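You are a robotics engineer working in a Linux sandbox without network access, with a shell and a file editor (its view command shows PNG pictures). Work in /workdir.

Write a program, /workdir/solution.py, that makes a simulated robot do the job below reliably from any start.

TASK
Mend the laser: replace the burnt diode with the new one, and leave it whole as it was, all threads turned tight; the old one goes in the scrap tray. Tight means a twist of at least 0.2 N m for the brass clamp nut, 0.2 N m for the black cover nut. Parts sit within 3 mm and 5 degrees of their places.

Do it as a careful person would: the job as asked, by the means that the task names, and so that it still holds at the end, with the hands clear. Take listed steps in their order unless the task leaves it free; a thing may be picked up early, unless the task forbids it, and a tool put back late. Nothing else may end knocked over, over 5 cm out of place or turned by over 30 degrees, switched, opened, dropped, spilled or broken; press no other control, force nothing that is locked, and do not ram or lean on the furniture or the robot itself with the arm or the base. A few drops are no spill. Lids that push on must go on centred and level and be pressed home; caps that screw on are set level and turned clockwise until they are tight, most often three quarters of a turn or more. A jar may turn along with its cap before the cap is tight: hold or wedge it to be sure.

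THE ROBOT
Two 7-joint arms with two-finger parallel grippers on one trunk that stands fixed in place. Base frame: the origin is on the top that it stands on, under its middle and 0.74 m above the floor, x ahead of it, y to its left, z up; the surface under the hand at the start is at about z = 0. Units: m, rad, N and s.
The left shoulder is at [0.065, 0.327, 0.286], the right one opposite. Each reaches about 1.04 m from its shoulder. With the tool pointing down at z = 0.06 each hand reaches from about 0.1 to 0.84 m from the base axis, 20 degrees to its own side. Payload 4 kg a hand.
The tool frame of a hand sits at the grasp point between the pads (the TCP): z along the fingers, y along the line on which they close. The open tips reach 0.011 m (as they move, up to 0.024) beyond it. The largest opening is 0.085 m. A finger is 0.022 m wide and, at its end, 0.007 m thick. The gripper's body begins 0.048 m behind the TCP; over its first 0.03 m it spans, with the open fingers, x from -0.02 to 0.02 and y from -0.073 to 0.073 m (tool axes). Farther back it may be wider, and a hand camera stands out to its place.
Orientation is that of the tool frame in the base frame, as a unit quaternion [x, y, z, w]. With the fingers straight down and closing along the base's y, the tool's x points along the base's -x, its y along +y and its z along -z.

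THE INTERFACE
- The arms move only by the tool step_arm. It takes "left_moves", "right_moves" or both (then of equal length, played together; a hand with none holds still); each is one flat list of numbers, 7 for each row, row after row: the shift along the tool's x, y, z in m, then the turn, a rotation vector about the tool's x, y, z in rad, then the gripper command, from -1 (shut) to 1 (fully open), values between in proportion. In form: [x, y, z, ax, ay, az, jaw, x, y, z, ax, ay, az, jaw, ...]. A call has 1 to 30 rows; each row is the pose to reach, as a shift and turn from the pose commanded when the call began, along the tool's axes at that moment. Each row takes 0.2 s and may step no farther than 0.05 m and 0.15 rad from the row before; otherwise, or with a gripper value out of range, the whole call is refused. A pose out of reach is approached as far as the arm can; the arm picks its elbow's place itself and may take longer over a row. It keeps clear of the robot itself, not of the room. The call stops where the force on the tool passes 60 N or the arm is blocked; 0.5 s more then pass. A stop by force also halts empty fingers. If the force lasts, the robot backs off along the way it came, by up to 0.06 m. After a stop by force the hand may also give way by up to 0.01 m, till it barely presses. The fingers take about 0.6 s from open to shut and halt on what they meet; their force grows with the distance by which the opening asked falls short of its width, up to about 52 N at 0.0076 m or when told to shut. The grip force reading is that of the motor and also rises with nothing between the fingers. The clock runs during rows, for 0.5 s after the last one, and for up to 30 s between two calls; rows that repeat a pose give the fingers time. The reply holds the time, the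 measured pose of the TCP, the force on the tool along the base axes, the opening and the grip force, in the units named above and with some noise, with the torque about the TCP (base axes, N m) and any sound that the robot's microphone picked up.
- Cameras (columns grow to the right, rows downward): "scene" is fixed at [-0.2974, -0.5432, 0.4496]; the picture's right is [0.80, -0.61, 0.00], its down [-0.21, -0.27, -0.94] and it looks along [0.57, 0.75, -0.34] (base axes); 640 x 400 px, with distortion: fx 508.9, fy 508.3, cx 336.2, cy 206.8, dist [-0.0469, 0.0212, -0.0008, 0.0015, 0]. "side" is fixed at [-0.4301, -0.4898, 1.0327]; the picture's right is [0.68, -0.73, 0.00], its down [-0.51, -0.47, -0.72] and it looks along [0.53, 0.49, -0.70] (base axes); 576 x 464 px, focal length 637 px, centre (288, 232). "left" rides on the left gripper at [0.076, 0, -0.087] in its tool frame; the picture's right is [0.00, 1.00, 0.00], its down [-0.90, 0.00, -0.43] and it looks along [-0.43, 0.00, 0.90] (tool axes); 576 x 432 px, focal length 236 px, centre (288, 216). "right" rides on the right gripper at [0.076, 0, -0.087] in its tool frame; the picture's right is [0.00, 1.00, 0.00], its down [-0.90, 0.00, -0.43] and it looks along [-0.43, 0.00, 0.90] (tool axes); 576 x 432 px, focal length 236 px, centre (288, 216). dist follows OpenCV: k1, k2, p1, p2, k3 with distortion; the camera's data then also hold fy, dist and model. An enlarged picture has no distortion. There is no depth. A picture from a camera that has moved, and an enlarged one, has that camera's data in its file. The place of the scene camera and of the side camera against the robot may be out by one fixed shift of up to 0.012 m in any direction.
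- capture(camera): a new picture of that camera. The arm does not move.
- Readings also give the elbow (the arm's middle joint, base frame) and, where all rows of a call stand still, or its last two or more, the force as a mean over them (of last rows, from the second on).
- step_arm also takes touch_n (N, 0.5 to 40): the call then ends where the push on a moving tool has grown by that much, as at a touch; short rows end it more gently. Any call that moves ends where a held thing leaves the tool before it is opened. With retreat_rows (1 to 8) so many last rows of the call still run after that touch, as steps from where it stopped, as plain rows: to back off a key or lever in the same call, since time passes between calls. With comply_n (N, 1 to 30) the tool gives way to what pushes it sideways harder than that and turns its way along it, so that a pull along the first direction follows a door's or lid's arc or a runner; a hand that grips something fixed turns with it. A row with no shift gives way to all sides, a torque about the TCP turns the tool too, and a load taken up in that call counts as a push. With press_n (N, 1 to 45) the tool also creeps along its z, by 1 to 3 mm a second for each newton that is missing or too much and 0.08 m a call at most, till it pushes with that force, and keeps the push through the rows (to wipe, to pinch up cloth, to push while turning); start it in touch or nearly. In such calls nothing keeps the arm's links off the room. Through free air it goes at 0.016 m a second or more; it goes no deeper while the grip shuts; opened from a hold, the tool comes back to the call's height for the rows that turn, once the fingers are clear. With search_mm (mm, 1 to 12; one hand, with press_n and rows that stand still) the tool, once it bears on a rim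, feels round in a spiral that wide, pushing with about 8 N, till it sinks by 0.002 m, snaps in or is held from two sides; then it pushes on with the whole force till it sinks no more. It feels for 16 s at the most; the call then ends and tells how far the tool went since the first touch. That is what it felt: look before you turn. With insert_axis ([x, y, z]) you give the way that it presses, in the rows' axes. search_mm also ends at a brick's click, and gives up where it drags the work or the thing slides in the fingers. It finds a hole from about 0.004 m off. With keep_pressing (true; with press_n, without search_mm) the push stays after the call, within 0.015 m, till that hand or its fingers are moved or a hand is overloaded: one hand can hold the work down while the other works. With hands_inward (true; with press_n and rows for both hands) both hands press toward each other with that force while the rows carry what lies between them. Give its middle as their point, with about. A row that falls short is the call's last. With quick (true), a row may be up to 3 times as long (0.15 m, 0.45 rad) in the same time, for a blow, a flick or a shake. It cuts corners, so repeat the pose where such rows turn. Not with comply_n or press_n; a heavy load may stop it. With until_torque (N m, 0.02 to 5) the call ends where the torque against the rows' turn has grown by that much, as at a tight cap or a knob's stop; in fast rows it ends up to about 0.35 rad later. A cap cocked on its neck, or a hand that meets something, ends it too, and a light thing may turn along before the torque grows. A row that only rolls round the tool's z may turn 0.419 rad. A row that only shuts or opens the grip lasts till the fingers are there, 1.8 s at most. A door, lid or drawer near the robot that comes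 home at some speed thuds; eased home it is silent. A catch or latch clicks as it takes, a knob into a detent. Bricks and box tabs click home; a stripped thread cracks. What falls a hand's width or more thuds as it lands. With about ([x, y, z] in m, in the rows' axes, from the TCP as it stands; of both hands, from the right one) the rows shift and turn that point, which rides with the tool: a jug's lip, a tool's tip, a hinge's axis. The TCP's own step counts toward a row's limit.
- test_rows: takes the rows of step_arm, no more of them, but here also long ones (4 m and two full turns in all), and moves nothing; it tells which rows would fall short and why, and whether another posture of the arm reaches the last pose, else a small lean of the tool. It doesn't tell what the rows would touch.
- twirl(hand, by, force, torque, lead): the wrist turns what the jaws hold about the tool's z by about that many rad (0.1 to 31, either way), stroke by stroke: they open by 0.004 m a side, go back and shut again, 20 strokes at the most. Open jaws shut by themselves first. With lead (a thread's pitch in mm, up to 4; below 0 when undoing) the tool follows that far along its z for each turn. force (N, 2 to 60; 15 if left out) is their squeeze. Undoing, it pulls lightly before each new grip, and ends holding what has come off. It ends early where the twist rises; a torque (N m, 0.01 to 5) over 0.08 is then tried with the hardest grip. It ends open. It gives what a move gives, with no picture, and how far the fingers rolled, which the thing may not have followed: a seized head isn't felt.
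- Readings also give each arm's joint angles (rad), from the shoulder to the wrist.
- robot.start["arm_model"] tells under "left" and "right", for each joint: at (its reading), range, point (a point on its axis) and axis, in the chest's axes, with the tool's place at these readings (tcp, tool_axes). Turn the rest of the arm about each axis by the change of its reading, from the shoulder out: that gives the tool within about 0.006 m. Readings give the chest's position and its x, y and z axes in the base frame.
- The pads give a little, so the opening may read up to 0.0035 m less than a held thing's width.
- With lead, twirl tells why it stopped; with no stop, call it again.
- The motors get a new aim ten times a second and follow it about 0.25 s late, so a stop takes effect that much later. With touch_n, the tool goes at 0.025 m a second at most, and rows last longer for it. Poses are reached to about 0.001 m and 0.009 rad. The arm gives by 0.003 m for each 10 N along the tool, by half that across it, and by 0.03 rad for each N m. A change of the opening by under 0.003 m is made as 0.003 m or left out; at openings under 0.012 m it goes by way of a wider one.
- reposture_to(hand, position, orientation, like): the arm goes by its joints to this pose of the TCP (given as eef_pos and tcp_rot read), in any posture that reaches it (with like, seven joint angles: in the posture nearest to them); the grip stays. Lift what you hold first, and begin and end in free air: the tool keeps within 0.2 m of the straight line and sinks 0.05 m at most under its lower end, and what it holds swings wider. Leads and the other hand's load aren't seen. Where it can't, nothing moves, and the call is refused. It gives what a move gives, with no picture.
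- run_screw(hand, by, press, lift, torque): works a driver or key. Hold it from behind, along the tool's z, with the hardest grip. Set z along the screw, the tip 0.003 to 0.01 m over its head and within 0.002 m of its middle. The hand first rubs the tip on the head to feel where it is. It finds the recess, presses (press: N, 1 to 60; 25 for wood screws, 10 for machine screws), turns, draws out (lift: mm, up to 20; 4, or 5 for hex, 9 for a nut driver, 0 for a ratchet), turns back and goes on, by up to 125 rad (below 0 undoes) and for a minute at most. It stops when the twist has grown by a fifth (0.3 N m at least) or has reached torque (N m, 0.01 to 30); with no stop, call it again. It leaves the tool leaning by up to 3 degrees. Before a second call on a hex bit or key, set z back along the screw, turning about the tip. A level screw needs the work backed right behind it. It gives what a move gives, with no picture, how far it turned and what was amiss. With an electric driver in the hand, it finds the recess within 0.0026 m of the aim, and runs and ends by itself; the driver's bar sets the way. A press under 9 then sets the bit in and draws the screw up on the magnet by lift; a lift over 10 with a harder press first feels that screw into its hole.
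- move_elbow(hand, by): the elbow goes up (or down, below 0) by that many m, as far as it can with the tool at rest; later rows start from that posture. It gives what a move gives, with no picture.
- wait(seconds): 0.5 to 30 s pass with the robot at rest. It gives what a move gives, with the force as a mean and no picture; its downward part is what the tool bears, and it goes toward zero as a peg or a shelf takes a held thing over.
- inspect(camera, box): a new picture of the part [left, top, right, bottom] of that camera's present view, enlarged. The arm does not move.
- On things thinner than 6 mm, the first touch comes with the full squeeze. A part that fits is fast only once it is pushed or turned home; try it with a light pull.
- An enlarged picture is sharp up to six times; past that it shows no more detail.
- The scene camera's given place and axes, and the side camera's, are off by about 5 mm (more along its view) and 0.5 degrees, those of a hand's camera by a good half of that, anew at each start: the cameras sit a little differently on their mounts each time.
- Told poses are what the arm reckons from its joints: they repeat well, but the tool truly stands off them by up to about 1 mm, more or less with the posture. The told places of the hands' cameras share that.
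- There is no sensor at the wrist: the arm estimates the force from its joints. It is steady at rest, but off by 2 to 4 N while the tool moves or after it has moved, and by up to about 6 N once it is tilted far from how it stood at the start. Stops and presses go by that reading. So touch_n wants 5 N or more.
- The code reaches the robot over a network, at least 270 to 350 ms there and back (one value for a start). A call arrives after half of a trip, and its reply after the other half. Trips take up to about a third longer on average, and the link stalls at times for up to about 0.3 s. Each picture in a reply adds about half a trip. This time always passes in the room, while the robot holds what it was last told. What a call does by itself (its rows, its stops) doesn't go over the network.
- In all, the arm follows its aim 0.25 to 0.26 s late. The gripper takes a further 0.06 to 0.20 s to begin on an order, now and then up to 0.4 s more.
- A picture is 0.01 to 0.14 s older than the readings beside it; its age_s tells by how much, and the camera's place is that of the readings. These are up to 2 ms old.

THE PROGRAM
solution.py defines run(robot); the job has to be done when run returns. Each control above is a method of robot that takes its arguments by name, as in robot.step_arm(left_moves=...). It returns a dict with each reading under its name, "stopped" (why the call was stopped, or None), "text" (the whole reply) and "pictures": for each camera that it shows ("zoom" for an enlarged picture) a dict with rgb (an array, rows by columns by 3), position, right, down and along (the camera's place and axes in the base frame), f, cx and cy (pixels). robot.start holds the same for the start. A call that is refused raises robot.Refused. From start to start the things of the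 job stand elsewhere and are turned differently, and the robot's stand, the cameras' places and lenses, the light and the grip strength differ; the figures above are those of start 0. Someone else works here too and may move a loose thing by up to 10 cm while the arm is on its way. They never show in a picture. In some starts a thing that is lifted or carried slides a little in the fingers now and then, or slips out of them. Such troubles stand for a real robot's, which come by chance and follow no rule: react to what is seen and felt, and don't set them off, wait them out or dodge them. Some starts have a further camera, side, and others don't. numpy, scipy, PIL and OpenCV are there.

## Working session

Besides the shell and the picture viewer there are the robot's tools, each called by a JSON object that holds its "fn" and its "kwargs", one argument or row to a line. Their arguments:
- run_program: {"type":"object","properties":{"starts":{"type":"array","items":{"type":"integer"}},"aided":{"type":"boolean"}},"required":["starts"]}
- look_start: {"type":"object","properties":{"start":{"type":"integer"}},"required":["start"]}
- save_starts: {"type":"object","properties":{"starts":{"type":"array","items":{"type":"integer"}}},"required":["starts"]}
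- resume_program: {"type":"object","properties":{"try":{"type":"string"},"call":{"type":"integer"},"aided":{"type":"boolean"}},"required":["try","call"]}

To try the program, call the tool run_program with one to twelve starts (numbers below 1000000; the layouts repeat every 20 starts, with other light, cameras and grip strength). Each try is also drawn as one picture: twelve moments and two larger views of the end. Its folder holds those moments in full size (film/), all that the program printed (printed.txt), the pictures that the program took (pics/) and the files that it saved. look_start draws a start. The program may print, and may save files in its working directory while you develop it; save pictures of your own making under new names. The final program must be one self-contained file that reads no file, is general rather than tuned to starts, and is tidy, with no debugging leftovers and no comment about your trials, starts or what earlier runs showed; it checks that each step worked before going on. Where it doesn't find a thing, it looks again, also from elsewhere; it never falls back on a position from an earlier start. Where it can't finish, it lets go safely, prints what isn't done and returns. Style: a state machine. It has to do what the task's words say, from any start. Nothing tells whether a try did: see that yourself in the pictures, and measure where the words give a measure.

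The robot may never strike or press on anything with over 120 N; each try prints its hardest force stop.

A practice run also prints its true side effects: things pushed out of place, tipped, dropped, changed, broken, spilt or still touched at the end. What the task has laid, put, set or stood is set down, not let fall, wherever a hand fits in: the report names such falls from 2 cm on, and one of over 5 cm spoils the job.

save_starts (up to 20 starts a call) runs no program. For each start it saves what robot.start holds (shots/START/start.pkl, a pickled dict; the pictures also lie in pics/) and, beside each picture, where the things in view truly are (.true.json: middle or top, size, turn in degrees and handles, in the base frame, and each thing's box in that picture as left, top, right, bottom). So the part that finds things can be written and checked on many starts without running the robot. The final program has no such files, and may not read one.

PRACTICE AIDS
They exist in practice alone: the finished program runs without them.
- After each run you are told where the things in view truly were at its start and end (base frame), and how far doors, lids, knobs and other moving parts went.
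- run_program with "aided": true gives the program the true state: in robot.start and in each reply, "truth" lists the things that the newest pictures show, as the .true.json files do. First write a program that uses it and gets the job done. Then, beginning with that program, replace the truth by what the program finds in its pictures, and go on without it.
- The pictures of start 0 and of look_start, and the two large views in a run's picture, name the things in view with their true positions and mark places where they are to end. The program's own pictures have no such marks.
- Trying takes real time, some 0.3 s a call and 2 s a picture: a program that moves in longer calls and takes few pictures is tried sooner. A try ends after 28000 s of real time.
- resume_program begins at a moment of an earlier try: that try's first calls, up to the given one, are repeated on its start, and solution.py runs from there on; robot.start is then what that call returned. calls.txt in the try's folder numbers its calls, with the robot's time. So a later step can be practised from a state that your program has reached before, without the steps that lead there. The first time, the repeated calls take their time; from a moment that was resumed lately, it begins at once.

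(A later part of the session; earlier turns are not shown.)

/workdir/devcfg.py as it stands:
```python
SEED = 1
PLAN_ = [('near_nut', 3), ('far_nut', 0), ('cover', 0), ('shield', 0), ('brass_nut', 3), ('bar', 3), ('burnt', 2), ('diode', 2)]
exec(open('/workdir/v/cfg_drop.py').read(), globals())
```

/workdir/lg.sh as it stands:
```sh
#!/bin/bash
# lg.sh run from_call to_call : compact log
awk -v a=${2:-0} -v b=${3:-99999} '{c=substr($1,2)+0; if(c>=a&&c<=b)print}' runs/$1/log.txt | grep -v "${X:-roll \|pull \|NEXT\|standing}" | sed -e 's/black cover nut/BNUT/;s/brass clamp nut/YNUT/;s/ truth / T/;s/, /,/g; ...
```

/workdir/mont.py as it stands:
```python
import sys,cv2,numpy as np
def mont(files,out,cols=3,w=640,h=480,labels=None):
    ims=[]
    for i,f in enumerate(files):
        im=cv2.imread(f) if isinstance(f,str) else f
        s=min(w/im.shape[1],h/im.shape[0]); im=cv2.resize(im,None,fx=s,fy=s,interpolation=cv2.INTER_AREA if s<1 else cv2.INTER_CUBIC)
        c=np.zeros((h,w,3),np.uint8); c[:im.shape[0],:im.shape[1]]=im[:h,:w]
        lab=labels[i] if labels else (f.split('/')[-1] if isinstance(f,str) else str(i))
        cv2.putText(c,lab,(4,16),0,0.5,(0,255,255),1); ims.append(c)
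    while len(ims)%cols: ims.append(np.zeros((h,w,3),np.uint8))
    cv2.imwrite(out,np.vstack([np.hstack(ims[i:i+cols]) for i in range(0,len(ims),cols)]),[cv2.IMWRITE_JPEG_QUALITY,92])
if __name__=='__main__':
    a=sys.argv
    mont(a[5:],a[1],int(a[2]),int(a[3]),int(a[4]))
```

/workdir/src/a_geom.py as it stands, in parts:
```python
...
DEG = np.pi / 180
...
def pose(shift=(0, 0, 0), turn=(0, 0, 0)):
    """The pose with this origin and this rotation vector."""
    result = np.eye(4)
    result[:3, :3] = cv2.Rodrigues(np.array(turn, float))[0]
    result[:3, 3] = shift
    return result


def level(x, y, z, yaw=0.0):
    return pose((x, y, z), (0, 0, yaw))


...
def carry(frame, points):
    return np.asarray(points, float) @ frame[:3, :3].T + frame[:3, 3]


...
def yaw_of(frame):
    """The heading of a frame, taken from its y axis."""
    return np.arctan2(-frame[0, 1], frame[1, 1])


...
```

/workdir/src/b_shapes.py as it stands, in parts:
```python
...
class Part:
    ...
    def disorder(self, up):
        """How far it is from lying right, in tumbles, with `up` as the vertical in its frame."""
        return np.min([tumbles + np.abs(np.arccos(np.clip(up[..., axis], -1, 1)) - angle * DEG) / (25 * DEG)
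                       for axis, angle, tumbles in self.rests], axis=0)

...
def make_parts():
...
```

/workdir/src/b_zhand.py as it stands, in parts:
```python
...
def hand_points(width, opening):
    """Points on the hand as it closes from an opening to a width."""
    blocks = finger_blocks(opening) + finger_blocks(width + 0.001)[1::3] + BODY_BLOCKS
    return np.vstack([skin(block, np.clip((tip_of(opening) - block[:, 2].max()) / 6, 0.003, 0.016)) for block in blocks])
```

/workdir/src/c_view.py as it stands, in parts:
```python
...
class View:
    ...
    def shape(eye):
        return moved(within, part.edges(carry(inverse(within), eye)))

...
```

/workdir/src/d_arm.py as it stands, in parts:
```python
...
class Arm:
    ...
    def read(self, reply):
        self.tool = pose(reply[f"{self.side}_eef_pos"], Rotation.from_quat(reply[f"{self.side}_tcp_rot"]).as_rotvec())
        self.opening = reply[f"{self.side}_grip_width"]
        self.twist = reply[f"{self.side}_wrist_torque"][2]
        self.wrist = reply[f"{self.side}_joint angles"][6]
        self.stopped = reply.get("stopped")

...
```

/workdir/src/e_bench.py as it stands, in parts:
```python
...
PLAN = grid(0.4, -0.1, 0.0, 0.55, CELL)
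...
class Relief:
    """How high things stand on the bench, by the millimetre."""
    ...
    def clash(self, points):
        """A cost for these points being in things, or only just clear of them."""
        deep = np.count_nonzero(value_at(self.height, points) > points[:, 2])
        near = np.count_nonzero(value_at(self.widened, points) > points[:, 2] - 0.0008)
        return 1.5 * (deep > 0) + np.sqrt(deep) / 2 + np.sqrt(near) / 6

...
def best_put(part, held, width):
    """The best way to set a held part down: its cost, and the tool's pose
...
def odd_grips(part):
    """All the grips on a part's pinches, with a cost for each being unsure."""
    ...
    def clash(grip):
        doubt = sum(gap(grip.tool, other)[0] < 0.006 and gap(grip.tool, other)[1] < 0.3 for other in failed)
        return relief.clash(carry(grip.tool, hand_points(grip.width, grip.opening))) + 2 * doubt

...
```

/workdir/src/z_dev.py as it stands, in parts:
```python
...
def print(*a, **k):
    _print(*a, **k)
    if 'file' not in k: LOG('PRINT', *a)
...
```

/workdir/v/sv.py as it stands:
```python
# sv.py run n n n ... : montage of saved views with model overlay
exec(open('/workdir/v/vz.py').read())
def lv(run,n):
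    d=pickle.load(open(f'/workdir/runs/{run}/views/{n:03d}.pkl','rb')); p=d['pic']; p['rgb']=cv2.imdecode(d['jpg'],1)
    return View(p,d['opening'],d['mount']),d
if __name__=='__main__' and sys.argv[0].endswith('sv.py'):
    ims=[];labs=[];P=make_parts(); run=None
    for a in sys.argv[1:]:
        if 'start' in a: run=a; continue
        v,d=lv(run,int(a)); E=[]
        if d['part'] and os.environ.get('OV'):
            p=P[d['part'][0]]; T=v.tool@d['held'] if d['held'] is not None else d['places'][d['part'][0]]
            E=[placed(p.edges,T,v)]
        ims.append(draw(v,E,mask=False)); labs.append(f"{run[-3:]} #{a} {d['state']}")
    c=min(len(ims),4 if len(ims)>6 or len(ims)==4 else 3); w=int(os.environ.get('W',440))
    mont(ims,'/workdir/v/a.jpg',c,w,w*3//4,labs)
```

```bash
cd /workdir; X="roll \|pull \|NEXT\|standing\|FIND\|LIFT\|GRASP\|held#\|sink\|see#\|PARK\|locate#\[[0-9]*\]" C=190 ./lg.sh 028_start4 868 1625
```

```text
[870 1592] DROP YNUT (231.2,-21.1,136.1|y-21.7 t0.4) laser [ 0.0715 -0.1918]
[871 1594] park: dropped on purpose
[883 1612]   locate#[126,127] YNUT (174.9,-11.3,15.2|t178.7) up [-0.02  0.01 -1.  ] mid [175.1 -11.2   7.7] max 0.93 4.1s T[0.175,-0.012,0.008] 161.0 180
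[884 1612]   grip (175.1,-11.1,25.9|y-164.2 t180.0) lean -0 w 0.0256 o 0.0346 mountable False put 2.01 8.2s
[907 1670]   set_down (255.0,10.0,0.0|y-90.0 t0.0) True sure False tool (255.3,10.2,60.6|y-90.1 t179.9) place (255.7,10.0,15.4|y-90.1 t180.0) q [0.583,0.696,-0.677,2.004,0.693,0.684,-0.138]
[917 1684]   locate#[132,133] YNUT (254.9,9.8,17.2|y-18.8 t164.6) up [-0.26  0.04 -0.96] mid [256.8   9.5  10. ] max 0.86 4.7s 
[918 1684]   grip (261.7,8.7,28.4|y170.6 t168.0) lean -12 w 0.0256 o 0.0346 mountable False put 1.58 5.8s
[930 1720]     test row 4,5,6,7 (row 4: joint 4 at its end (1 is at the shoulder); short by 0.056 m and 0.297 rad; no clear posture reaches the last pose from
[937 1741] PRINT park: a pose was out of reach
[953 1769]   set_down (255.0,10.0,0.0|y-90.0 t0.0) True sure False tool (255.0,15.2,60.8|y-89.9 t168.7) place (255.5,10.2,15.0|y-89.9 t179.7) q [1.011,0.681,-0.157,1.82,0.237,0.845,0.255]
[963 1784]   locate#[139,140] YNUT (255.4,10.1,15.0|y0.1 t178.5) up [-0.02  0.01 -1.  ] mid [255.6  10.2   7.5] max 0.87 5.1s 
[964 1784]   grip (255.6,10.2,25.9|y-92.5 t180.0) lean -0 w 0.0256 o 0.0346 mountable False put 2.01 6.9s
[987 1836]   set_down (255.0,10.0,0.0|y-90.0 t0.0) True sure False tool (254.9,10.0,60.9|y-89.9 t179.7) place (255.4,10.3,14.4|y-89.9 t179.7) q [0.911,0.586,-0.183,2.018,0.187,0.552,0.349]
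[997 1851]   locate#[145,146] YNUT (255.8,10.3,14.2|y0.1 t178.3) up [-0.02  0.02 -1.  ] mid [255.9  10.5   6.7] max 0.88 4.5s T[0.256,0.01,0.008] -40.0 180
[998 1851]   grip (255.9,10.5,26.0|y-102.3 t180.0) lean -0 w 0.0256 o 0.0346 mountable False put 2.01 6.6s
[1022 1904]   set_down (255.0,10.0,0.0|y-90.0 t0.0) True sure False tool (255.0,10.0,60.2|y-90.0 t179.6) place (255.4,10.1,14.9|y-90.0 t179.0) q [0.923,0.59,-0.18,2.012,0.199,0.56,0.33]
[1032 1918]   locate#[151,152] YNUT (255.9,9.8,14.8|t178.0) up [-0.03  0.   -1.  ] mid [256.2   9.8   7.3] max 0.85 4.2s T[0.256,0.009,0.008] -27.0 180
[1033 1918]   grip (256.1,9.9,25.9|y-83.7 t180.0) lean -0 w 0.0256 o 0.0346 mountable False put 2.00 8.6s
[1038 1942] PRINT grasp: the YNUT is no longer there
[1050 1962]   locate#[157,158] YNUT (279.3,91.6,15.5|t178.5) up [-0.02  0.01 -1.  ] mid [279.5  91.7   8. ] max 0.94 5.1s T[0.28,0.091,0.008] -28.0 180
[1051 1962]   grip (279.6,91.7,26.1|y-92.7 t180.0) lean -0 w 0.0256 o 0.0346 mountable False put 2.01 13.4s
[1073 2020]   set_down (255.0,10.0,0.0|y-90.0 t0.0) True sure False tool (255.2,9.5,61.3|y-89.9 t179.5) place (255.2,10.2,15.4|y-89.8 t179.9) q [0.887,0.586,-0.218,2.023,0.23,0.546,0.307]
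[1083 2035]   locate#[163,164] YNUT (255.5,9.9,14.7|y-98.9 t178.5) up [ 0.01  0.02 -1.  ] mid [255.7  10.    7.2] max 0.93 3.8s T[0.255,0.009,0.008] -24.0 180
[1084 2035]   grip (255.6,10.1,25.9|y-97.9 t180.0) lean -0 w 0.0256 o 0.0346 mountable False put 2.01 9.1s
[1109 2090]   set_down (255.0,10.0,0.0|y-90.0 t0.0) True sure False tool (255.6,10.5,60.7|y-90.1 t179.6) place (255.4,10.1,14.7|y-90.2 t180.0) q [0.869,0.593,-0.241,2.014,0.243,0.559,0.293]
[1119 2104]   locate#[169,170] YNUT (256.0,9.9,14.8|y-99.0 t178.7) up [ 0.02  0.02 -1.  ] mid [256.2  10.    7.3] max 0.93 4.3s 
[1120 2104]   grip (256.2,10.1,25.9|y-96.1 t180.0) lean -0 w 0.0256 o 0.0346 mountable False put 2.01 8.1s
[1146 2161]   set_down (255.0,10.0,0.0|y-90.0 t0.0) True sure False tool (255.4,10.0,61.3|y-90.2 t179.7) place (255.0,10.4,14.9|y-90.0 t180.0) q [0.859,0.595,-0.258,2.014,0.264,0.562,0.272]
[1156 2174]   locate#[175,176] YNUT (255.3,10.3,14.7|y-99.2 t179.2) up [ 0.01  0.01 -1.  ] mid [255.4  10.3   7.2] max 0.95 5.0s T[0.255,0.01,0.008] -10.0 180
[1157 2174]   grip (255.5,10.4,25.8|y-94.3 t180.0) lean -0 w 0.0256 o 0.0346 mountable False put 2.01 8.8s
[1181 2230]   set_down (255.0,10.0,0.0|y-90.0 t0.0) True sure False tool (255.8,10.0,60.6|y-90.0 t179.9) place (255.8,10.1,14.7|y-90.0 t179.4) q [0.866,0.595,-0.251,2.016,0.267,0.56,0.269]
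[1191 2245]   locate#[181,182] YNUT (256.0,10.1,14.3|y0.1 t178.4) up [-0.01  0.02 -1.  ] mid [256.1  10.2   6.8] max 0.98 4.8s 
[1192 2245]   grip (256.1,10.3,26.0|y-101.7 t180.0) lean -0 w 0.0256 o 0.0346 mountable False put 2.01 8.6s
[1221 2305]   set_down (255.0,10.0,0.0|y-90.0 t0.0) True sure False tool (255.4,10.8,60.6|y-89.8 t179.6) place (255.3,10.4,14.6|y-89.8 t180.0) q [0.85,0.602,-0.281,2.007,0.304,0.576,0.23]
[1221 2305] PRINT GAVE UP YNUT
[1225 2311]   grip (138.4,186.7,76.0|y-0.1 t180.0) lean -0 w 0.0157 o 0.0230 mountable True put 0.00 0.1s
[1236 2329] DROP clamp bar (300.8,134.3,135.4|y-12.7 t0.4) laser [ 0.1313 -0.0342]
[1237 2331] park: dropped on purpose
[1249 2351]   locate#[189,190] clamp bar (266.6,159.2,8.0|y-104.8 t89.8) up [-0.01  1.    0.  ] mid [266.2 153.8   8. ] max 1.0 7.9s T[0.266,0.153,0.008] 141.0 90
[1250 2351]   grip (266.2,153.8,26.2|y-38.6 t180.0) lean -0 w 0.009 o 0.0180 mountable False put 1.00 5.4s
[1275 2413]   set_down (275.0,-150.0,0.0|y180.0 t0.0) True sure False tool (281.3,-139.0,58.6|y82.7 t168.5) place (275.8,-150.1,6.8|y-172.4 t90.1) q [1.492,0.702,0.951,2.215,-0.635,0.735,-1.
[1286 2436]   locate#[195,196] clamp bar (276.2,-145.6,9.7|y-46.9 t91.0) up [-0.02  1.   -0.02] mid [ 281.1 -143.2    9.5] max 1.0 8.7s T[0.281,-0.144,0.008] -97.0 90
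[1287 2436]   grip (281.1,-143.2,27.7|y-97.4 t180.0) lean -0 w 0.009 o 0.0180 mountable False put 1.01 3.5s
[1309 2488]   set_down (265.0,-150.0,0.0|t0.0) True sure False tool (269.4,-148.9,62.1|y-93.5 t178.0) place (265.0,-150.3,10.8|y-8.0 t90.1) q [1.068,0.447,0.506,2.417,-0.684,0.387,1.548]
[1319 2506]   locate#[201,202] clamp bar (264.7,-151.3,9.7|y-77.6 t90.9) up [-0.    1.   -0.02] mid [ 269.4 -148.6    9.6] max 0.96 6.4s T[0.27,-0.149,0.008] -94.0 90
[1320 2506]   grip (269.4,-148.6,27.7|y-93.6 t180.0) lean -0 w 0.009 o 0.0180 mountable False put 1.01 2.7s
[1344 2556]   set_down (265.0,-155.0,0.0|t0.0) True sure False tool (269.7,-152.8,62.6|y-91.6 t179.6) place (264.8,-154.6,10.9|y24.7 t89.7) q [1.136,0.459,0.569,2.409,-0.641,0.407,1.527]
[1354 2573]   locate#[207,208] clamp bar (264.6,-154.3,9.7|y-61.9 t91.0) up [-0.01  1.   -0.02] mid [ 269.2 -151.5    9.5] max 1.0 7.7s T[0.27,-0.152,0.008] -92.0 90
[1355 2573]   grip (269.2,-151.5,27.6|y-91.8 t180.0) lean -0 w 0.009 o 0.0180 mountable False put 1.01 2.8s
[1378 2628]   set_down (270.0,-160.0,0.0|y180.0 t0.0) True sure False tool (264.9,-160.8,63.1|y82.9 t177.5) place (269.9,-159.7,11.2|y-176.8 t89.9) q [1.616,0.831,1.379,2.416,-1.08,0.911,-1.
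[1389 2651]   locate#[213,214] clamp bar (270.8,-160.1,7.6|y126.5 t90.8) up [-0.01  1.   -0.01] mid [ 265.9 -162.5    7.5] max 1.0 7.1s T[0.266,-0.163,0.008] 82.0 90
[1390 2651]   grip (265.9,-162.5,26.4|y-98.0 t180.0) lean -0 w 0.009 o 0.0180 mountable False put 1.01 2.6s
[1416 2709]   set_down (275.0,-150.0,0.0|y180.0 t0.0) True sure False tool (279.7,-146.9,61.3|y88.9 t178.9) place (275.6,-149.9,5.3|y168.1 t89.8) q [2.936,-1.187,1.569,2.374,1.288,1.316,2.56
[1427 2732]   locate#[219,220] clamp bar (275.1,-151.2,10.3|y-92.3 t90.8) up [ 0.    1.   -0.01] mid [ 279.7 -148.3   10.2] max 0.99 6.9s T[0.28,-0.149,0.008] -91.0 90
[1428 2732]   grip (279.7,-148.2,28.3|y-91.2 t180.0) lean -0 w 0.009 o 0.0180 mountable False put 1.00 2.9s
[1449 2779]   set_down (265.0,-155.0,0.0|t0.0) True sure False tool (270.0,-153.7,63.7|y-109.7 t179.4) place (264.6,-154.5,10.4|y38.6 t89.8) q [2.969,-0.756,1.963,2.426,1.169,0.759,-0.684]
[1459 2796]   locate#[225,226] clamp bar (265.4,-154.1,7.2|y-16.8 t89.8) up [-0.06  1.    0.  ] mid [ 270.7 -152.8    7. ] max 1.0 7.6s T[0.27,-0.154,0.008] -110.0 90
[1460 2796]   grip (270.7,-152.8,27.8|y-110.1 t180.0) lean -0 w 0.009 o 0.0180 mountable False put 1.02 3.3s
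[1482 2852]   set_down (275.0,-150.0,0.0|y180.0 t0.0) True sure False tool (269.8,-151.5,63.3|y84.2 t176.4) place (275.5,-150.0,10.6|y167.1 t90.1) q [2.981,-1.25,1.511,2.37,1.26,1.433,2.424]
[1493 2874]   locate#[231,232] clamp bar (274.8,-151.4,8.9|y-169.0 t89.3) up [-0.04  1.    0.01] mid [ 270.1 -153.9    8.8] max 1.0 7.5s T[0.27,-0.155,0.008] 84.0 90
[1494 2874]   grip (270.1,-153.9,27.4|y-95.4 t180.0) lean -0 w 0.009 o 0.0180 mountable False put 1.01 3.0s
[1518 2926]   set_down (270.0,-145.0,0.0|t0.0) True sure False tool (265.4,-148.4,61.5|y-90.0 t179.1) place (270.8,-144.8,5.6|y21.3 t90.2) q [2.971,-0.805,1.916,2.431,1.21,0.803,-0.408]
[1528 2943]   locate#[237,238] clamp bar (270.6,-143.7,9.3|y-146.1 t89.1) up [-0.02  1.    0.01] mid [ 266.1 -146.7    9.3] max 1.0 8.5s T[0.266,-0.148,0.008] 90.0 90
[1529 2943]   grip (266.1,-146.7,27.4|y-90.1 t180.0) lean -0 w 0.009 o 0.0180 mountable False put 1.01 2.7s
[1551 2992]   set_down (275.0,-150.0,0.0|y180.0 t0.0) True sure False tool (270.8,-152.6,64.2|y-87.5 t176.9) place (275.5,-149.7,9.1|y-123.0 t89.6) q [2.99,-0.869,1.859,2.375,1.162,0.956,-0.
[1561 3009]   locate#[243,244] clamp bar (275.3,-151.3,9.0|y-161.4 t89.4) up [-0.03  1.    0.01] mid [ 271.  -154.5    8.9] max 1.0 8.1s T[0.271,-0.156,0.008] 92.0 90
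[1562 3009]   grip (271.0,-154.5,27.1|y-87.6 t180.0) lean -0 w 0.009 o 0.0180 mountable False put 1.01 3.1s
[1586 3065]   set_down (275.0,-150.0,0.0|y180.0 t0.0) True sure False tool (280.1,-142.4,64.2|y82.6 t176.4) place (275.3,-149.9,11.6|y146.1 t89.8) q [2.983,-1.22,1.548,2.328,1.257,1.4,2.449]
[1597 3088]   locate#[249,250] clamp bar (275.4,-145.8,9.1|y-33.1 t90.6) up [-0.02  1.   -0.01] mid [ 280.3 -143.4    9. ] max 1.0 7.4s T[0.28,-0.144,0.008] -97.0 90
[1598 3088]   grip (280.3,-143.4,27.2|y-97.7 t180.0) lean -0 w 0.009 o 0.0180 mountable False put 1.01 3.0s
[1620 3142]   set_down (270.0,-155.0,0.0|y180.0 t0.0) True sure False tool (264.9,-155.0,63.4|y80.7 t177.2) place (269.9,-154.6,10.7|y-166.8 t89.9) q [2.962,-1.197,1.545,2.395,1.255,1.354,2.
[1620 3142] PRINT GAVE UP clamp bar
[1621 3142]     test row 3,4,5,6,7 (row 3: joint 1 at its end (1 is at the shoulder); short by 0.037 m and 0.297 rad; another posture of the arm reaches the l
[1622 3142]     test row 3,4,5,6,7 (row 3: joint 1 at its end (1 is at the shoulder); short by 0.037 m and 0.332 rad; another posture of the arm reaches the l
[1623 3142]     test row 4,5,6,7,8,9 (row 4: joint 1 at its end (1 is at the shoulder); short by 0.044 m and 0.506 rad; another posture of the arm reaches th
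[1624 3142]     test row 2,3,4 (row 2: joint 1 at its end (1 is at the shoulder); short by 0.04 m and 0.192 rad; another posture of the arm reaches the last pos
[1625 3142]     test row 3,4,5,6,7 (row 3: joint 1 at its end (1 is at the shoulder); short by 0.007 m and 0.052 rad; another posture of the arm reaches the l
```

```bash
cd /workdir; mv devcfg.py v/devcfg_drop.py; cat v/vz.py | head -40; cat > v/t14.py <<'EOF'
# planner cost breakdown in the open
exec(open('/workdir/v/vz.py').read())
P=make_parts()
rel=Relief([],np.zeros(PLAN.shape[:2]))
def show(key,frame,to_mount=False,n=6):
    p=P[key]; frame=frame.copy(); frame[2,3]-=carry(frame,p.hull)[:,2].min(); p.place=frame
    rows=[]
    for cost,tool,held,width in odd_grips(p):
        pc,pt=best_put(p,held,width)
        for room,narrow in ((0.009,0),):
            pts=carry(tool,hand_points(width,width+room)); cl=rel.clash(pts)
            rows.append((cost+pc+cl,cost,pc,cl,np.arcsin(tool[2,0])/DEG,np.arcsin(pt[2,0])/DEG,yaw_of(tool)/DEG,pts[:,2].min()*1000,p.disorder((pt@held)[2,:3]),carry(pt@held,p.hull)[:,2].min()*1000,width*1000))
    rows.sort(); print(key,'tot base put clash lean putlean yaw minz disorder drop width')
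    for r in rows[:n]: print('  ',np.round(r,2))
    print('  -- by progress')
    for r in [r for r in rows if r[8]<p.disorder(frame[2,:3])-0.5][:n]: print('  ',np.round(r,2))
np.set_printoptions(suppress=True,linewidth=200)
show('near_nut',level(.34,-.2,0,90*DEG)@pose(turn=(0,np.pi/2,0)))
show('near_nut',level(.34,-.2,0,90*DEG)@pose(turn=(0,np.pi,0)))
show('bar',level(.34,-.2,0,0)@pose(turn=(np.pi/2,0,0)))
show('diode',level(.34,-.2,0,0)@pose(turn=(np.pi/2,0,0)))
EOF
python3 v/t14.py
```

```text
import sys,pickle,json,glob,os
for f in sorted(glob.glob('/workdir/src/[a-y]_*.py')): exec(compile(open(f).read(),f,'exec'))
sys.path.insert(0,'/workdir')
from mont import mont
np.set_printoptions(precision=4,suppress=True,linewidth=160)
def tool_of(p,q):
    T=np.eye(4); T[:3,:3]=Rotation.from_quat(q).as_matrix(); T[:3,3]=p; return T
def draw(view,edges_list,mask=True):
    im=cv2.cvtColor(view.rgb.astype(np.uint8),cv2.COLOR_RGB2BGR).copy()
    if mask:
        cs,_=cv2.findContours(view.clear,cv2.RETR_LIST,cv2.CHAIN_APPROX_SIMPLE); cv2.drawContours(im,cs,-1,(255,0,255),1)
    for e in edges_list:
        for u in view.project(e[:,:3]):
            if np.abs(u).max()<3000: cv2.circle(im,(int(u[0]*16),int(u[1]*16)),18,(0,255,0),-1,cv2.LINE_AA,4)
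    return im
def placed(shape,T,view): return moved(T,shape(carry(inverse(T),view.camera[:3,3])))
CAM=np.eye(4); CAM[:3]=np.array([[0,-0.90283,-0.43,0.0762],[1,0,0,0],[0,-0.43,0.90283,-0.0867]])
def load(png,w=0.085,mount=np.eye(4)):
    d=json.load(open(png[:-4]+'.json')); d['rgb']=cv2.cvtColor(cv2.imread(png),cv2.COLOR_BGR2RGB)
    C=np.eye(4); C[:3]=np.column_stack([d[k] for k in("right","down","along","position")])
    return View(d,w,mount)
def rect(view,T,half=(0.06,0.06),cell=0.0002,grid=0.01):
    xs=np.arange(half[0],-half[0],-cell); ys=np.arange(half[1],-half[1],-cell)
    P=np.stack(np.broadcast_arrays(xs[:,None],ys[None],0.),-1)
    im=cv2.cvtColor(view.plan(carry(T,P),cell)[0].astype(np.uint8),cv2.COLOR_RGB2BGR)
    for g in np.arange(-0.2,0.2,grid):
        for h in np.arange(-0.2,0.2,grid):
            cv2.circle(im,(round((half[1]-h)/cell),round((half[0]-g)/cell)),3 if abs(g)+abs(h)<1e-6 else 1,(255,0,255),-1)
    return im
def mkview(d,w,mount=np.eye(4)):
    C=np.eye(4); C[:3]=np.column_stack([d[k] for k in("right","down","along","position")])
    return View(d,w,mount)
near_nut tot base put clash lean putlean yaw minz disorder drop width
   [  0.92   0.52   0.4    0.   -35.    55.   -90.     3.26   0.     1.52  25.6 ]
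   [  0.96   0.42   0.54   0.   -35.    55.   -90.     0.8    0.     3.24  25.6 ]
   [  1.02   0.84   0.18   0.    55.   -35.    90.     1.58   0.     0.    25.6 ]
   [  1.2    0.92   0.28   0.   -35.    55.   -90.     5.31   0.     0.08  25.6 ]
   [  1.21   0.45   0.76   0.   -24.    55.   -90.     4.82   0.44   0.49  25.6 ]
   [  1.21   0.21   1.     0.    -0.    -0.   -90.     6.12   1.    -0.    25.6 ]
  -- by progress
   [  0.92   0.52   0.4    0.   -35.    55.   -90.     3.26   0.     1.52  25.6 ]
   [  0.96   0.42   0.54   0.   -35.    55.   -90.     0.8    0.     3.24  25.6 ]
   [  1.02   0.84   0.18   0.    55.   -35.    90.     1.58   0.     0.    25.6 ]
   [  1.2    0.92   0.28   0.   -35.    55.   -90.     5.31   0.     0.08  25.6 ]
   [  1.21   0.45   0.76   0.   -24.    55.   -90.     4.82   0.44   0.49  25.6 ]
   [  1.25   0.35   0.9    0.   -24.    55.   -90.     2.08   0.44   2.21  25.6 ]
near_nut tot base put clash lean putlean yaw minz disorder drop width
   [  2.31   0.31   2.     0.    -0.    -0.   -90.     1.57   2.     0.    25.6 ]
   [   2.33    0.33    2.      0.     -0.     -0.   -105.      1.57    2.      0.     25.6 ]
   [  2.33   0.33   2.     0.    -0.    -0.   -75.     1.57   2.     0.    25.6 ]
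   [  2.35   0.35   2.     0.    -0.    -0.   -60.     1.57   2.     0.    25.6 ]
   [   2.35    0.35    2.      0.     -0.     -0.   -120.      1.57    2.      0.     25.6 ]
   [   2.36    0.36    2.      0.     -0.     -0.   -135.      1.57    2.      0.     25.6 ]
  -- by progress
   [  2.59   1.41   1.18   0.    55.   -35.   -90.     2.01   1.     0.    25.6 ]
   [   2.6     1.43    1.18    0.     55.    -35.   -105.      2.01    1.      0.     25.6 ]
   [  2.6    1.43   1.18   0.    55.   -35.   -75.     2.01   1.     0.    25.6 ]
   [  2.62   1.45   1.18   0.    55.   -35.   -60.     2.01   1.     0.    25.6 ]
   [  2.64   1.46   1.18   0.    55.   -35.   -45.     2.01   1.     0.    25.6 ]
   [  2.66   1.48   1.18   0.    55.   -35.   -30.     2.01   1.     0.    25.6 ]
bar tot base put clash lean putlean yaw minz disorder drop width
   [   1.25    0.25    1.      0.     -0.     -0.   -180.      1.3     1.      0.      9.  ]
   [ 1.25  0.25  1.    0.   -0.   -0.   -0.    1.3   1.    0.    9.  ]
   [   1.35    0.35    1.      0.     -0.     -0.   -180.      4.3     1.      0.      9.  ]
   [ 1.35  0.35  1.    0.   -0.   -0.   -0.    4.3   1.    0.    9.  ]
   [   1.37    0.37    1.      0.     -0.     -0.   -180.      1.3     1.      0.      9.  ]
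   [   1.37    0.37    1.      0.     -0.     -0.   -180.      1.3     1.      0.      9.  ]
  -- by progress
   [  2.02   0.94   1.08   0.    46.   -35.   -90.     0.9    0.36   6.59  68.  ]
   [  2.04   0.87   1.17   0.   -35.    55.   -90.     1.28   0.    10.7   68.  ]
   [  2.04   1.39   0.65   0.    55.   -35.   -90.     2.07   0.     5.71  68.  ]
   [  2.15   1.09   1.06   0.   -24.    55.   -90.     2.56   0.44   4.18  68.  ]
   [  2.23   1.15   1.08   0.    46.   -35.    90.     0.9    0.36   6.59  68.  ]
   [  2.24   1.25   0.99   0.    55.   -35.   -90.     3.5    0.     9.76  68.  ]
diode tot base put clash lean putlean yaw minz disorder drop width
   [  0.85   0.57   0.28   0.   -35.    55.   -90.    13.09   0.     0.    15.6 ]
   [  0.85   0.57   0.28   0.    55.   -32.   -90.    14.     0.12   0.06  15.6 ]
   [  0.86   0.69   0.18   0.    55.   -35.   -90.    10.31   0.     0.    15.6 ]
   [  0.88   0.47   0.41   0.   -35.    55.   -90.    10.63   0.     1.61  15.6 ]
   [   0.88    0.61    0.28    0.    -35.     55.   -120.     13.09    0.      0.     15.6 ]
   [  0.88   0.61   0.28   0.   -35.    55.   -60.    13.09   0.     0.    15.6 ]
  -- by progress
   [  0.85   0.57   0.28   0.   -35.    55.   -90.    13.09   0.     0.    15.6 ]
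   [  0.85   0.57   0.28   0.    55.   -32.   -90.    14.     0.12   0.06  15.6 ]
   [  0.86   0.69   0.18   0.    55.   -35.   -90.    10.31   0.     0.    15.6 ]
   [  0.88   0.47   0.41   0.   -35.    55.   -90.    10.63   0.     1.61  15.6 ]
   [   0.88    0.61    0.28    0.    -35.     55.   -120.     13.09    0.      0.     15.6 ]
   [  0.88   0.61   0.28   0.   -35.    55.   -60.    13.09   0.     0.    15.6 ]
```

```bash
cd /workdir; for f in runs/02[3-8]_start*/log.txt; do grep -n "left the tool\|not in the fingers" $f | grep -v "grasp:" | grep PRINT | while read l; do n=$(echo "$l" | cut -d: -f1); echo "$(dirname $f | cut -c6-) $(sed -n "1,${n}p" $f | grep "LIFT\|PARK\|FIT\|SCRAP" | tail -1 | cut -c1-75) || $(echo "$l" | cut -d: -f2- | cut -c1-50) || $(sed -n "${n},\$p" $f | grep "FIND" | head -1 | sed 's/.* at //' | cut -c1-22)"; done; done
```

```text
023_start0 [173 349] PARK black cover nut at (209.9,187.7,160.0|y73.7 t179.8) w 0.0252 || [175 352] PRINT park: stopped in row 7 (right hand || (229.4,100.2,164.6|y34
025_start10 [382 702] SCRAP burnt diode at (279.0,129.9,82.9|y-90.4 t155.0) w 0.0161 || [384 704] PRINT scrap: stopped in row 5 (right han || (242.4,129.9,165.0|y-9
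025_start12 [95 203] PARK black cover nut at (310.4,102.7,159.9|y23.3 t179.9) w 0.0253 || [97 209] PRINT park: stopped in row 22 (right hand || (429.6,-145.0,165.5|y-
025_start14 [752 1313] FIT black cover nut at (331.2,-255.0,46.8|y-90.0 t179.7) w 0.025 || [753 1317] PRINT fit: stopped in row 15 (right han || (264.5,31.2,165.2|y-99
025_start7 [592 984] LIFT brass clamp nut at (335.5,-104.6,29.5|y-0.0 t179.6) w 0.0252 || [593 986] PRINT lift: the brass clamp nut is not i || (336.1,-104.8,164.7|y-
025_start9 [763 1390] FIT black cover nut at (435.2,-209.4,47.1|y-89.8 t179.6) w 0.025 || [764 1395] PRINT fit: stopped in row 20 (right han || (308.5,101.6,164.3|y-9
027_start5 [345 640] LIFT clamp bar at (238.3,136.5,76.1|y-0.1 t179.9) w 0.016 || [346 643] PRINT lift: the clamp bar is not in the  || (239.1,135.9,165.9|y-0
027_start9 [496 907] LIFT brass clamp nut at (419.9,-144.9,28.4|y-89.8 t179.6) w 0.025 || [497 909] PRINT lift: the brass clamp nut is not i || (419.9,-145.4,165.1|y-
028_start16 [623 1211] PARK heat shield at (310.9,69.5,121.7|y-105.0 t179.8) w 0.0191 || [630 1225] PRINT park: the heat shield is not in t || (455.1,-460.0,165.8|y-
028_start16 [768 1486] PARK brass clamp nut at (301.6,-116.1,68.9|y-90.0 t179.8) w 0.02 || [770 1490] PRINT park: stopped in row 5 (right han || (302.4,-116.1,164.6|y-
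028_start16 [1014 1925] LIFT clamp bar at (289.5,85.9,75.8|y-0.1 t179.7) w 0.0158 || [1015 1927] PRINT lift: the clamp bar is not in th || (289.5,85.7,165.0|y-0.
028_start16 [1091 2071] LIFT clamp bar at (280.5,-109.8,25.8|y-0.2 t179.8) w 0.0158 || [1092 2074] PRINT lift: the clamp bar is not in th || (281.2,-109.1,165.3|y-
028_start16 [1304 2502] PARK burnt diode at (323.3,-243.8,68.5|y-1.5 t155.0) w 0.0155 || [1306 2505] PRINT park: stopped in row 5 (right ha || (324.0,-244.2,165.0|y-
028_start7 [711 1543] PARK heat shield at (209.2,219.8,121.5|y-105.0 t180.0) w 0.019 || [715 1554] PRINT park: stopped in row 7 (right han || (459.3,-309.2,165.0|y-
028_start7 [1447 2973] LIFT burnt diode at (323.5,110.9,26.5|y-100.2 t179.7) w 0.0156 || [1448 2975] PRINT lift: the burnt diode is not in  || (323.6,110.8,165.3|y-1
```

```bash
cd /workdir; X="roll \|pull \|NEXT\|standing\|FIND\|LIFT\|GRASP\|held#\|sink\|PARK\|locate#\[[0-9]*\]" C=175 ./lg.sh 028_start16 600 760; echo; X="roll \|pull \|NEXT\|standing\|FIND\|LIFT\|GRASP\|held#\|sink\|PARK" C=150 ./lg.sh 028_start7 97 250
```

```text
[609 1192]   set_down (320.0,-425.0,0.0|t0.0) True sure True tool (319.7,-423.5,150.6|y-90.2 t179.5) place (319.1,-424.6,0.7|y-0.1 t0.8) q [-0.686,0.194,-0.379,2.258,0.103,0.7
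[609 1192] CHECK red cover (319.7,-423.5,150.6|y-90.2 t179.5) w 0.0304
[610 1192]   see#111 red cover (320.0,-424.4,-0.1|y-0.1 t0.7)  [1.0] T[0.32,-0.424,0.056] -90.0 0
[613 1198]   see#112 heat shield (310.7,69.5,14.3|t0.2) off(0.3,-0.3,0.3|t0.2) [0.95] T[0.31,0.07,0.056] -90.0 0
[614 1198]   grip (310.7,69.2,104.5|y-104.9 t180.0) lean -0 w 0.0196 o 0.0320 mountable True put 0.00 0.1s
[618 1203]   see#113 heat shield (310.7,69.0,14.4|t0.3) off(0.3,-0.7,0.4|t0.3) [0.94] T[0.31,0.07,0.056] -90.0 0
[630 1225]     stop row 6 the held thing left the tool; the commanded pose is no [0.4548,-0.46,0.1066] w 0.0 [0.0,0.7,4.9] [0.02,-0.09,-0.03]
[630 1225] PRINT park: the heat shield is not in the fingers
[643 1247]   locate#[117,118] heat shield (455.0,-458.8,0.4|y-0.4 t0.4) up [-0.01  0.    1.  ] mid [ 455.3 -459.    41.9] max 0.9 0.7s T[0.455,-0.459,0.042] -90.0 0
[644 1247]   grip (455.5,-458.8,90.5|y-105.5 t180.0) lean -0 w 0.0196 o 0.0320 mountable True put 0.00 0.3s
[649 1263]   see#119 heat shield (455.3,-459.0,0.3|y-0.5 t0.2)  [0.97] T[0.455,-0.459,0.042] -90.0 0
[667 1290]   set_down (455.0,-460.0,0.0|t0.0) True sure True tool (454.8,-460.3,125.2|y-105.3 t179.8) place (454.8,-459.8,0.7|t0.5) q [-0.375,0.485,-0.073,1.881,0.049,0.777,1.
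[667 1290] CHECK heat shield (454.8,-460.3,125.2|y-105.3 t179.8) w 0.0317
[668 1290]   see#121 heat shield (455.2,-460.1,0.2|t0.5)  [0.96] T[0.455,-0.46,0.042] -90.0 0
[672 1299]   see#122 YNUT (299.4,85.9,59.3|t0.3) off(0.0,0.2,0.3|t0.3) [0.99] T[0.299,0.086,0.066] -90.0 0
[673 1299]   grip (299.4,85.7,87.5|y-90.0 t180.0) lean -0 w 0.0256 o 0.0350 mountable True put 0.00 0.0s
[677 1304]   see#123 YNUT (299.5,85.7,59.0|t0.4) off(0.1,0.0,0.0|t0.4) [0.93] T[0.299,0.086,0.066] -90.0 0
[683 1312] LOOSEN YNUT (299.1,85.9,87.6|y-89.9 t179.7) w 0.0261
[744 1443] DROP YNUT (299.5,-133.8,134.6|y-70.4 t0.1) laser [-0.011  -0.2035]
[745 1444] park: dropped on purpose
[757 1460]   locate#[126,127] YNUT (300.6,-115.9,0.7|y-0.1 t0.9) up [-0.01  0.01  1.  ] mid [ 300.6 -116.     8.2] max 0.98 4.3s T[0.301,-0.116,0.008] -110.0 0
[758 1460]   grip (301.0,-116.1,28.5|y-90.0 t180.0) lean -0 w 0.0256 o 0.0350 mountable True put 0.00 0.1s

[97 208] DROP BNUT (271.4,-93.1,135.9|y-57.2 t0.0) laser [ 0.0622 -0.3128]
[98 209] park: dropped on purpose
[104 214]   locate#[14] BNUT None [388.4  -3.    7.5] max 0.47 1.5s T[0.612,-0.122,0.013] 90.0 90
[105 214]   locate#[15] BNUT (394.1,9.0,26.6|y176.6 t109.7) up [-0.94 -0.03 -0.34] mid [387.1   9.5  24.1] max 0.57 1.8s T[0.612,-0.122,0.013] 90.0 90
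[111 229]   locate#[16,17] BNUT None [387.1044   9.4949  24.0869] max 0.72 3.1s T[0.612,-0.122,0.013] 90.0 90
[115 235]   locate#[19] BNUT (372.6,25.2,17.9|y-4.7 t59.3) up [-0.86 -0.02  0.51] mid [379.   24.8  21.7] max 0.67 1.7s T[0.612,-0.122,0.013] 90.0 90
[121 248]   locate#[20,21] BNUT None [378.9992  24.7591  21.7387] max 0.73 2.7s T[0.612,-0.122,0.013] 90.0 90
[126 262]   locate#[23] BNUT None [256.4  99.   21.5] max 0.44 1.5s T[0.612,-0.122,0.013] 90.0 90
[127 262]   locate#[24] BNUT None [161.9  99.   21.5] max 0.38 1.7s T[0.612,-0.122,0.013] 90.0 90
[128 262]   locate#[25] BNUT None [388.4 -81.   21.5] max 0.5 1.6s T[0.612,-0.122,0.013] 90.0 90
[129 262]   locate#[26] BNUT (389.9,-66.1,7.0|y-86.2 t93.9) up [-1.    0.   -0.07] mid [390.4 -73.6   6.5] max 0.58 1.6s T[0.612,-0.122,0.013] 90.0 90
[135 281]   locate#[27,28] BNUT None [390.3956 -73.5673   6.5413] max 0.49 3.8s T[0.612,-0.122,0.013] 90.0 90
[140 293]   locate#[30] BNUT None [383.9   3.   21.5] max 0.5 1.8s T[0.612,-0.122,0.013] 90.0 90
[141 293]   locate#[31] BNUT None [388.4   6.    7.5] max 0.37 1.7s T[0.612,-0.122,0.013] 90.0 90
[142 293]   locate#[32] BNUT None [389.9  25.5   7.5] max 0.36 1.5s T[0.612,-0.122,0.013] 90.0 90
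[143 293]   locate#[33] BNUT None [385.4  25.5  21.5] max 0.54 1.4s T[0.612,-0.122,0.013] 90.0 90
[144 293]   locate#[34] BNUT None [391.4  45.    7.5] max 0.37 1.7s T[0.612,-0.122,0.013] 90.0 90
[148 310]   locate#[36] BNUT (335.2,160.7,6.4|y-6.7 t89.1) up [-1.    0.    0.01] mid [342.6 159.8   6.5] max 0.57 1.8s T[0.612,-0.122,0.013] 90.0 90
[154 322]   locate#[37,38] BNUT None [342.636  159.7764   6.5313] max 0.61 4.2s T[0.612,-0.122,0.013] 90.0 90
[158 333]   locate#[40] BNUT None [150.025  312.6115  21.5   ] max 0.45 1.8s T[0.612,-0.122,0.013] 90.0 90
[159 333]   locate#[41] BNUT (347.7,159.9,11.2|y162.4 t118.5) up [-0.88  0.02 -0.48] mid [341.4 161.8   7.6] max 0.6 1.7s T[0.612,-0.122,0.013] 90.0 9
[166 354]   locate#[42,43] BNUT None [341.4204 161.8459   7.5876] max 0.58 3.5s T[0.612,-0.122,0.013] 90.0 90
[170 363]   locate#[45] BNUT (350.4,147.5,22.3|y170.7 t68.6) up [-0.93  0.02  0.36] mid [343.5 148.6  25. ] max 0.65 1.8s T[0.21,0.288,0.11] -90.0 0
[176 380]   locate#[46,47] BNUT None [343.503  148.6442  24.9988] max 0.61 4.4s T[0.21,0.288,0.11] -90.0 0
[180 391]   locate#[49] BNUT None [186.098  -84.3603   7.5   ] max 0.37 1.7s T[0.612,-0.122,0.013] 90.0 90
[181 391]   locate#[50] BNUT None [343.598  133.1397  21.5   ] max 0.54 1.7s T[0.612,-0.122,0.013] 90.0 90
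[182 391]   locate#[51] BNUT (346.3,143.5,5.1|y160.5 t56.8) up [-0.84 -0.01  0.55] mid [340.4 145.6   9.2] max 0.73 1.8s T[0.612,-0.122,0.013] 90.0 90
[188 413]   locate#[52,53] BNUT None [340.4119 145.5951   9.2132] max 0.73 3.6s T[0.612,-0.122,0.013] 90.0 90
[192 421]   locate#[55] BNUT (208.8,286.5,103.0|y-160.3 t1.2) up [0.01 0.02 1.  ] mid [208.8 286.6 110.5] max 0.94 1.3s T[0.21,0.288,0.11] -90.0 0
[193 421]   locate#[56] BNUT (208.7,286.5,103.0|t1.3) up [-0.01 -0.02  1.  ] mid [208.8 286.6 110.5] max 0.93 1.3s T[0.21,0.288,0.11] -90.0 0
[194 421]   locate#[57] BNUT None [335.8507 161.6257  21.5   ] max 0.5 1.8s T[0.21,0.288,0.11] -90.0 0
[195 421]   locate#[58] BNUT None [206.8507 230.6257 110.5   ] max 0.42 1.9s T[0.21,0.288,0.11] -90.0 0
[196 421]   locate#[59] BNUT None [206.8507 230.6257 110.5   ] max 0.41 1.6s T[0.21,0.288,0.11] -90.0 0
[200 441]   locate#[61] BNUT (209.3,287.7,104.4|t0.9) up [0.01 0.01 1.  ] mid [209.2 287.7 111.9] max 0.98 1.6s T[0.21,0.288,0.11] -90.0 0
[201 441]   locate#[62] BNUT (209.3,287.7,104.4|t0.8) up [0.01 0.   1.  ] mid [209.1 287.7 111.9] max 0.98 1.6s T[0.21,0.288,0.11] -90.0 0
[202 441]   locate#[63] BNUT None [339.9173 155.1713   7.5   ] max 0.52 1.6s T[0.21,0.288,0.11] -90.0 0
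[203 441]   locate#[64] BNUT None [336.9173 158.1713  21.5   ] max 0.48 1.6s T[0.21,0.288,0.11] -90.0 0
[204 441]   locate#[65] BNUT None [332.4173 134.1713   7.5   ] max 0.42 1.6s T[0.21,0.288,0.11] -90.0 0
[205 441]     test row 3 (row 3: the arm would meet the other arm; short by 0.007 m and 0.105 rad; no clear posture reaches the last pose from here; i
[209 458]   locate#[67] BNUT (209.2,285.5,103.4|t1.7) up [ 0.02 -0.02  1.  ] mid [209.  285.7 110.8] max 0.8 1.7s T[0.21,0.288,0.11] -90.0 0
[210 458]   locate#[68] BNUT (209.3,285.4,103.5|t1.7) up [ 0.02 -0.02  1.  ] mid [209.1 285.5 111. ] max 0.81 1.7s T[0.21,0.288,0.11] -90.0 0
[211 458]   locate#[69] BNUT None [151.91   330.2462  21.5   ] max 0.46 1.8s T[0.21,0.288,0.11] -90.0 0
[212 458]   locate#[70] BNUT None [211.91   207.2462 110.5   ] max 0.47 1.7s T[0.21,0.288,0.11] -90.0 0
[213 458]   locate#[71] BNUT None [211.91   207.2462 110.5   ] max 0.43 1.6s T[0.21,0.288,0.11] -90.0 0
[217 478]   locate#[73] BNUT (210.1,290.6,97.6|y-130.6 t12.4) up [-0.18 -0.11  0.98] mid [209.8 289.  104.9] max 1.0 1.7s T[0.21,0.288,0.11] -90.0 0
[218 478]   locate#[74] BNUT (210.1,290.6,98.1|y-130.5 t12.5) up [-0.18 -0.12  0.98] mid [209.8 288.9 105.4] max 1.0 1.7s T[0.21,0.288,0.11] -90.0 0
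[219 478]   locate#[75] BNUT None [212.2345 227.9261 110.5   ] max 0.39 1.6s T[0.21,0.288,0.11] -90.0 0
[220 478]   locate#[76] BNUT None [212.2345 227.9261 110.5   ] max 0.4 1.4s T[0.21,0.288,0.11] -90.0 0
[221 478]   locate#[77] BNUT None [212.2345 206.9261 110.5   ] max 0.33 1.6s T[0.21,0.288,0.11] -90.0 0
[225 499]   locate#[79] BNUT (607.0,-120.0,5.8|y2.8 t93.7) up [-1.    0.   -0.06] mid [ 614.5 -119.6    5.3] max 0.65 1.8s T[0.612,-0.122,0.013] 90.0 
[225 499]   locate#[] BNUT None [ 614.486  -119.6207    5.3426] max 0 0.0s T[0.612,-0.122,0.013] 90.0 90
[229 515]   locate#[81] BNUT (209.0,286.8,104.6|t1.5) up [ 0.02 -0.02  1.  ] mid [208.9 287.  112.1] max 0.98 1.6s T[0.21,0.288,0.11] -90.0 0
[230 515]   locate#[82] BNUT (209.0,286.9,104.5|t1.4) up [ 0.02 -0.02  1.  ] mid [208.9 287.  112. ] max 0.99 1.7s T[0.21,0.288,0.11] -90.0 0
[231 515]   locate#[83] BNUT None [389.5042   8.6333   7.5   ] max 0.39 1.8s T[0.612,-0.122,0.013] 90.0 90
[232 515]   locate#[84] BNUT (394.6,26.6,29.3|y177.2 t110.9) up [-0.93 -0.02 -0.36] mid [387.6  27.   26.7] max 0.58 1.6s T[0.612,-0.122,0.013] 90.0 9
[238 538]   locate#[85,86] BNUT None [387.6058  27.0092  26.6643] max 0.38 3.4s T[0.612,-0.122,0.013] 90.0 90
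[243 550]   locate#[88] BNUT None [ 628.4261 -336.7505    7.5   ] max 0.52 1.2s T[0.612,-0.122,0.013] 90.0 90
[244 550]   locate#[89] BNUT None [ 626.9261 -266.2505    7.5   ] max 0.46 1.3s T[0.612,-0.122,0.013] 90.0 90
[245 550]   locate#[90] BNUT None [ 626.9261 -288.7505    7.5   ] max 0.26 1.6s T[0.612,-0.122,0.013] 90.0 90
[246 550]   locate#[91] BNUT None [ 628.4261 -315.7505    7.5   ] max 0.28 1.4s T[0.612,-0.122,0.013] 90.0 90
[246 550] PRINT find: the BNUT is nowhere to be seen
```

```bash
cd /workdir; python3 v/sv.py 028_start7 13 15 36 78 79 87; grep -h "set_down" runs/02[5-7]_start*/log.txt | sed 's/.* q \[//;s/\]//' | python3 -c "
import sys,numpy as np
q=np.array([[float(x) for x in l.split(',')] for l in sys.stdin]);print(len(q),q.min(0),q.max(0),np.percentile(q,[5,50,95],axis=0))"
```

```text
58 [-1.187  0.204 -1.761  1.604 -0.311  0.38  -2.78 ] [2.016 1.384 0.529 2.382 1.306 1.637 2.265] [[-0.95375  0.26555 -1.597    1.7592   0.0509   0.42315 -1.005  ]
 [-0.144    0.68    -0.748    2.0935   0.725    0.7575   0.534  ]
 [ 0.863    1.2477  -0.06865  2.368    1.19485  1.5671   1.98845]]
```

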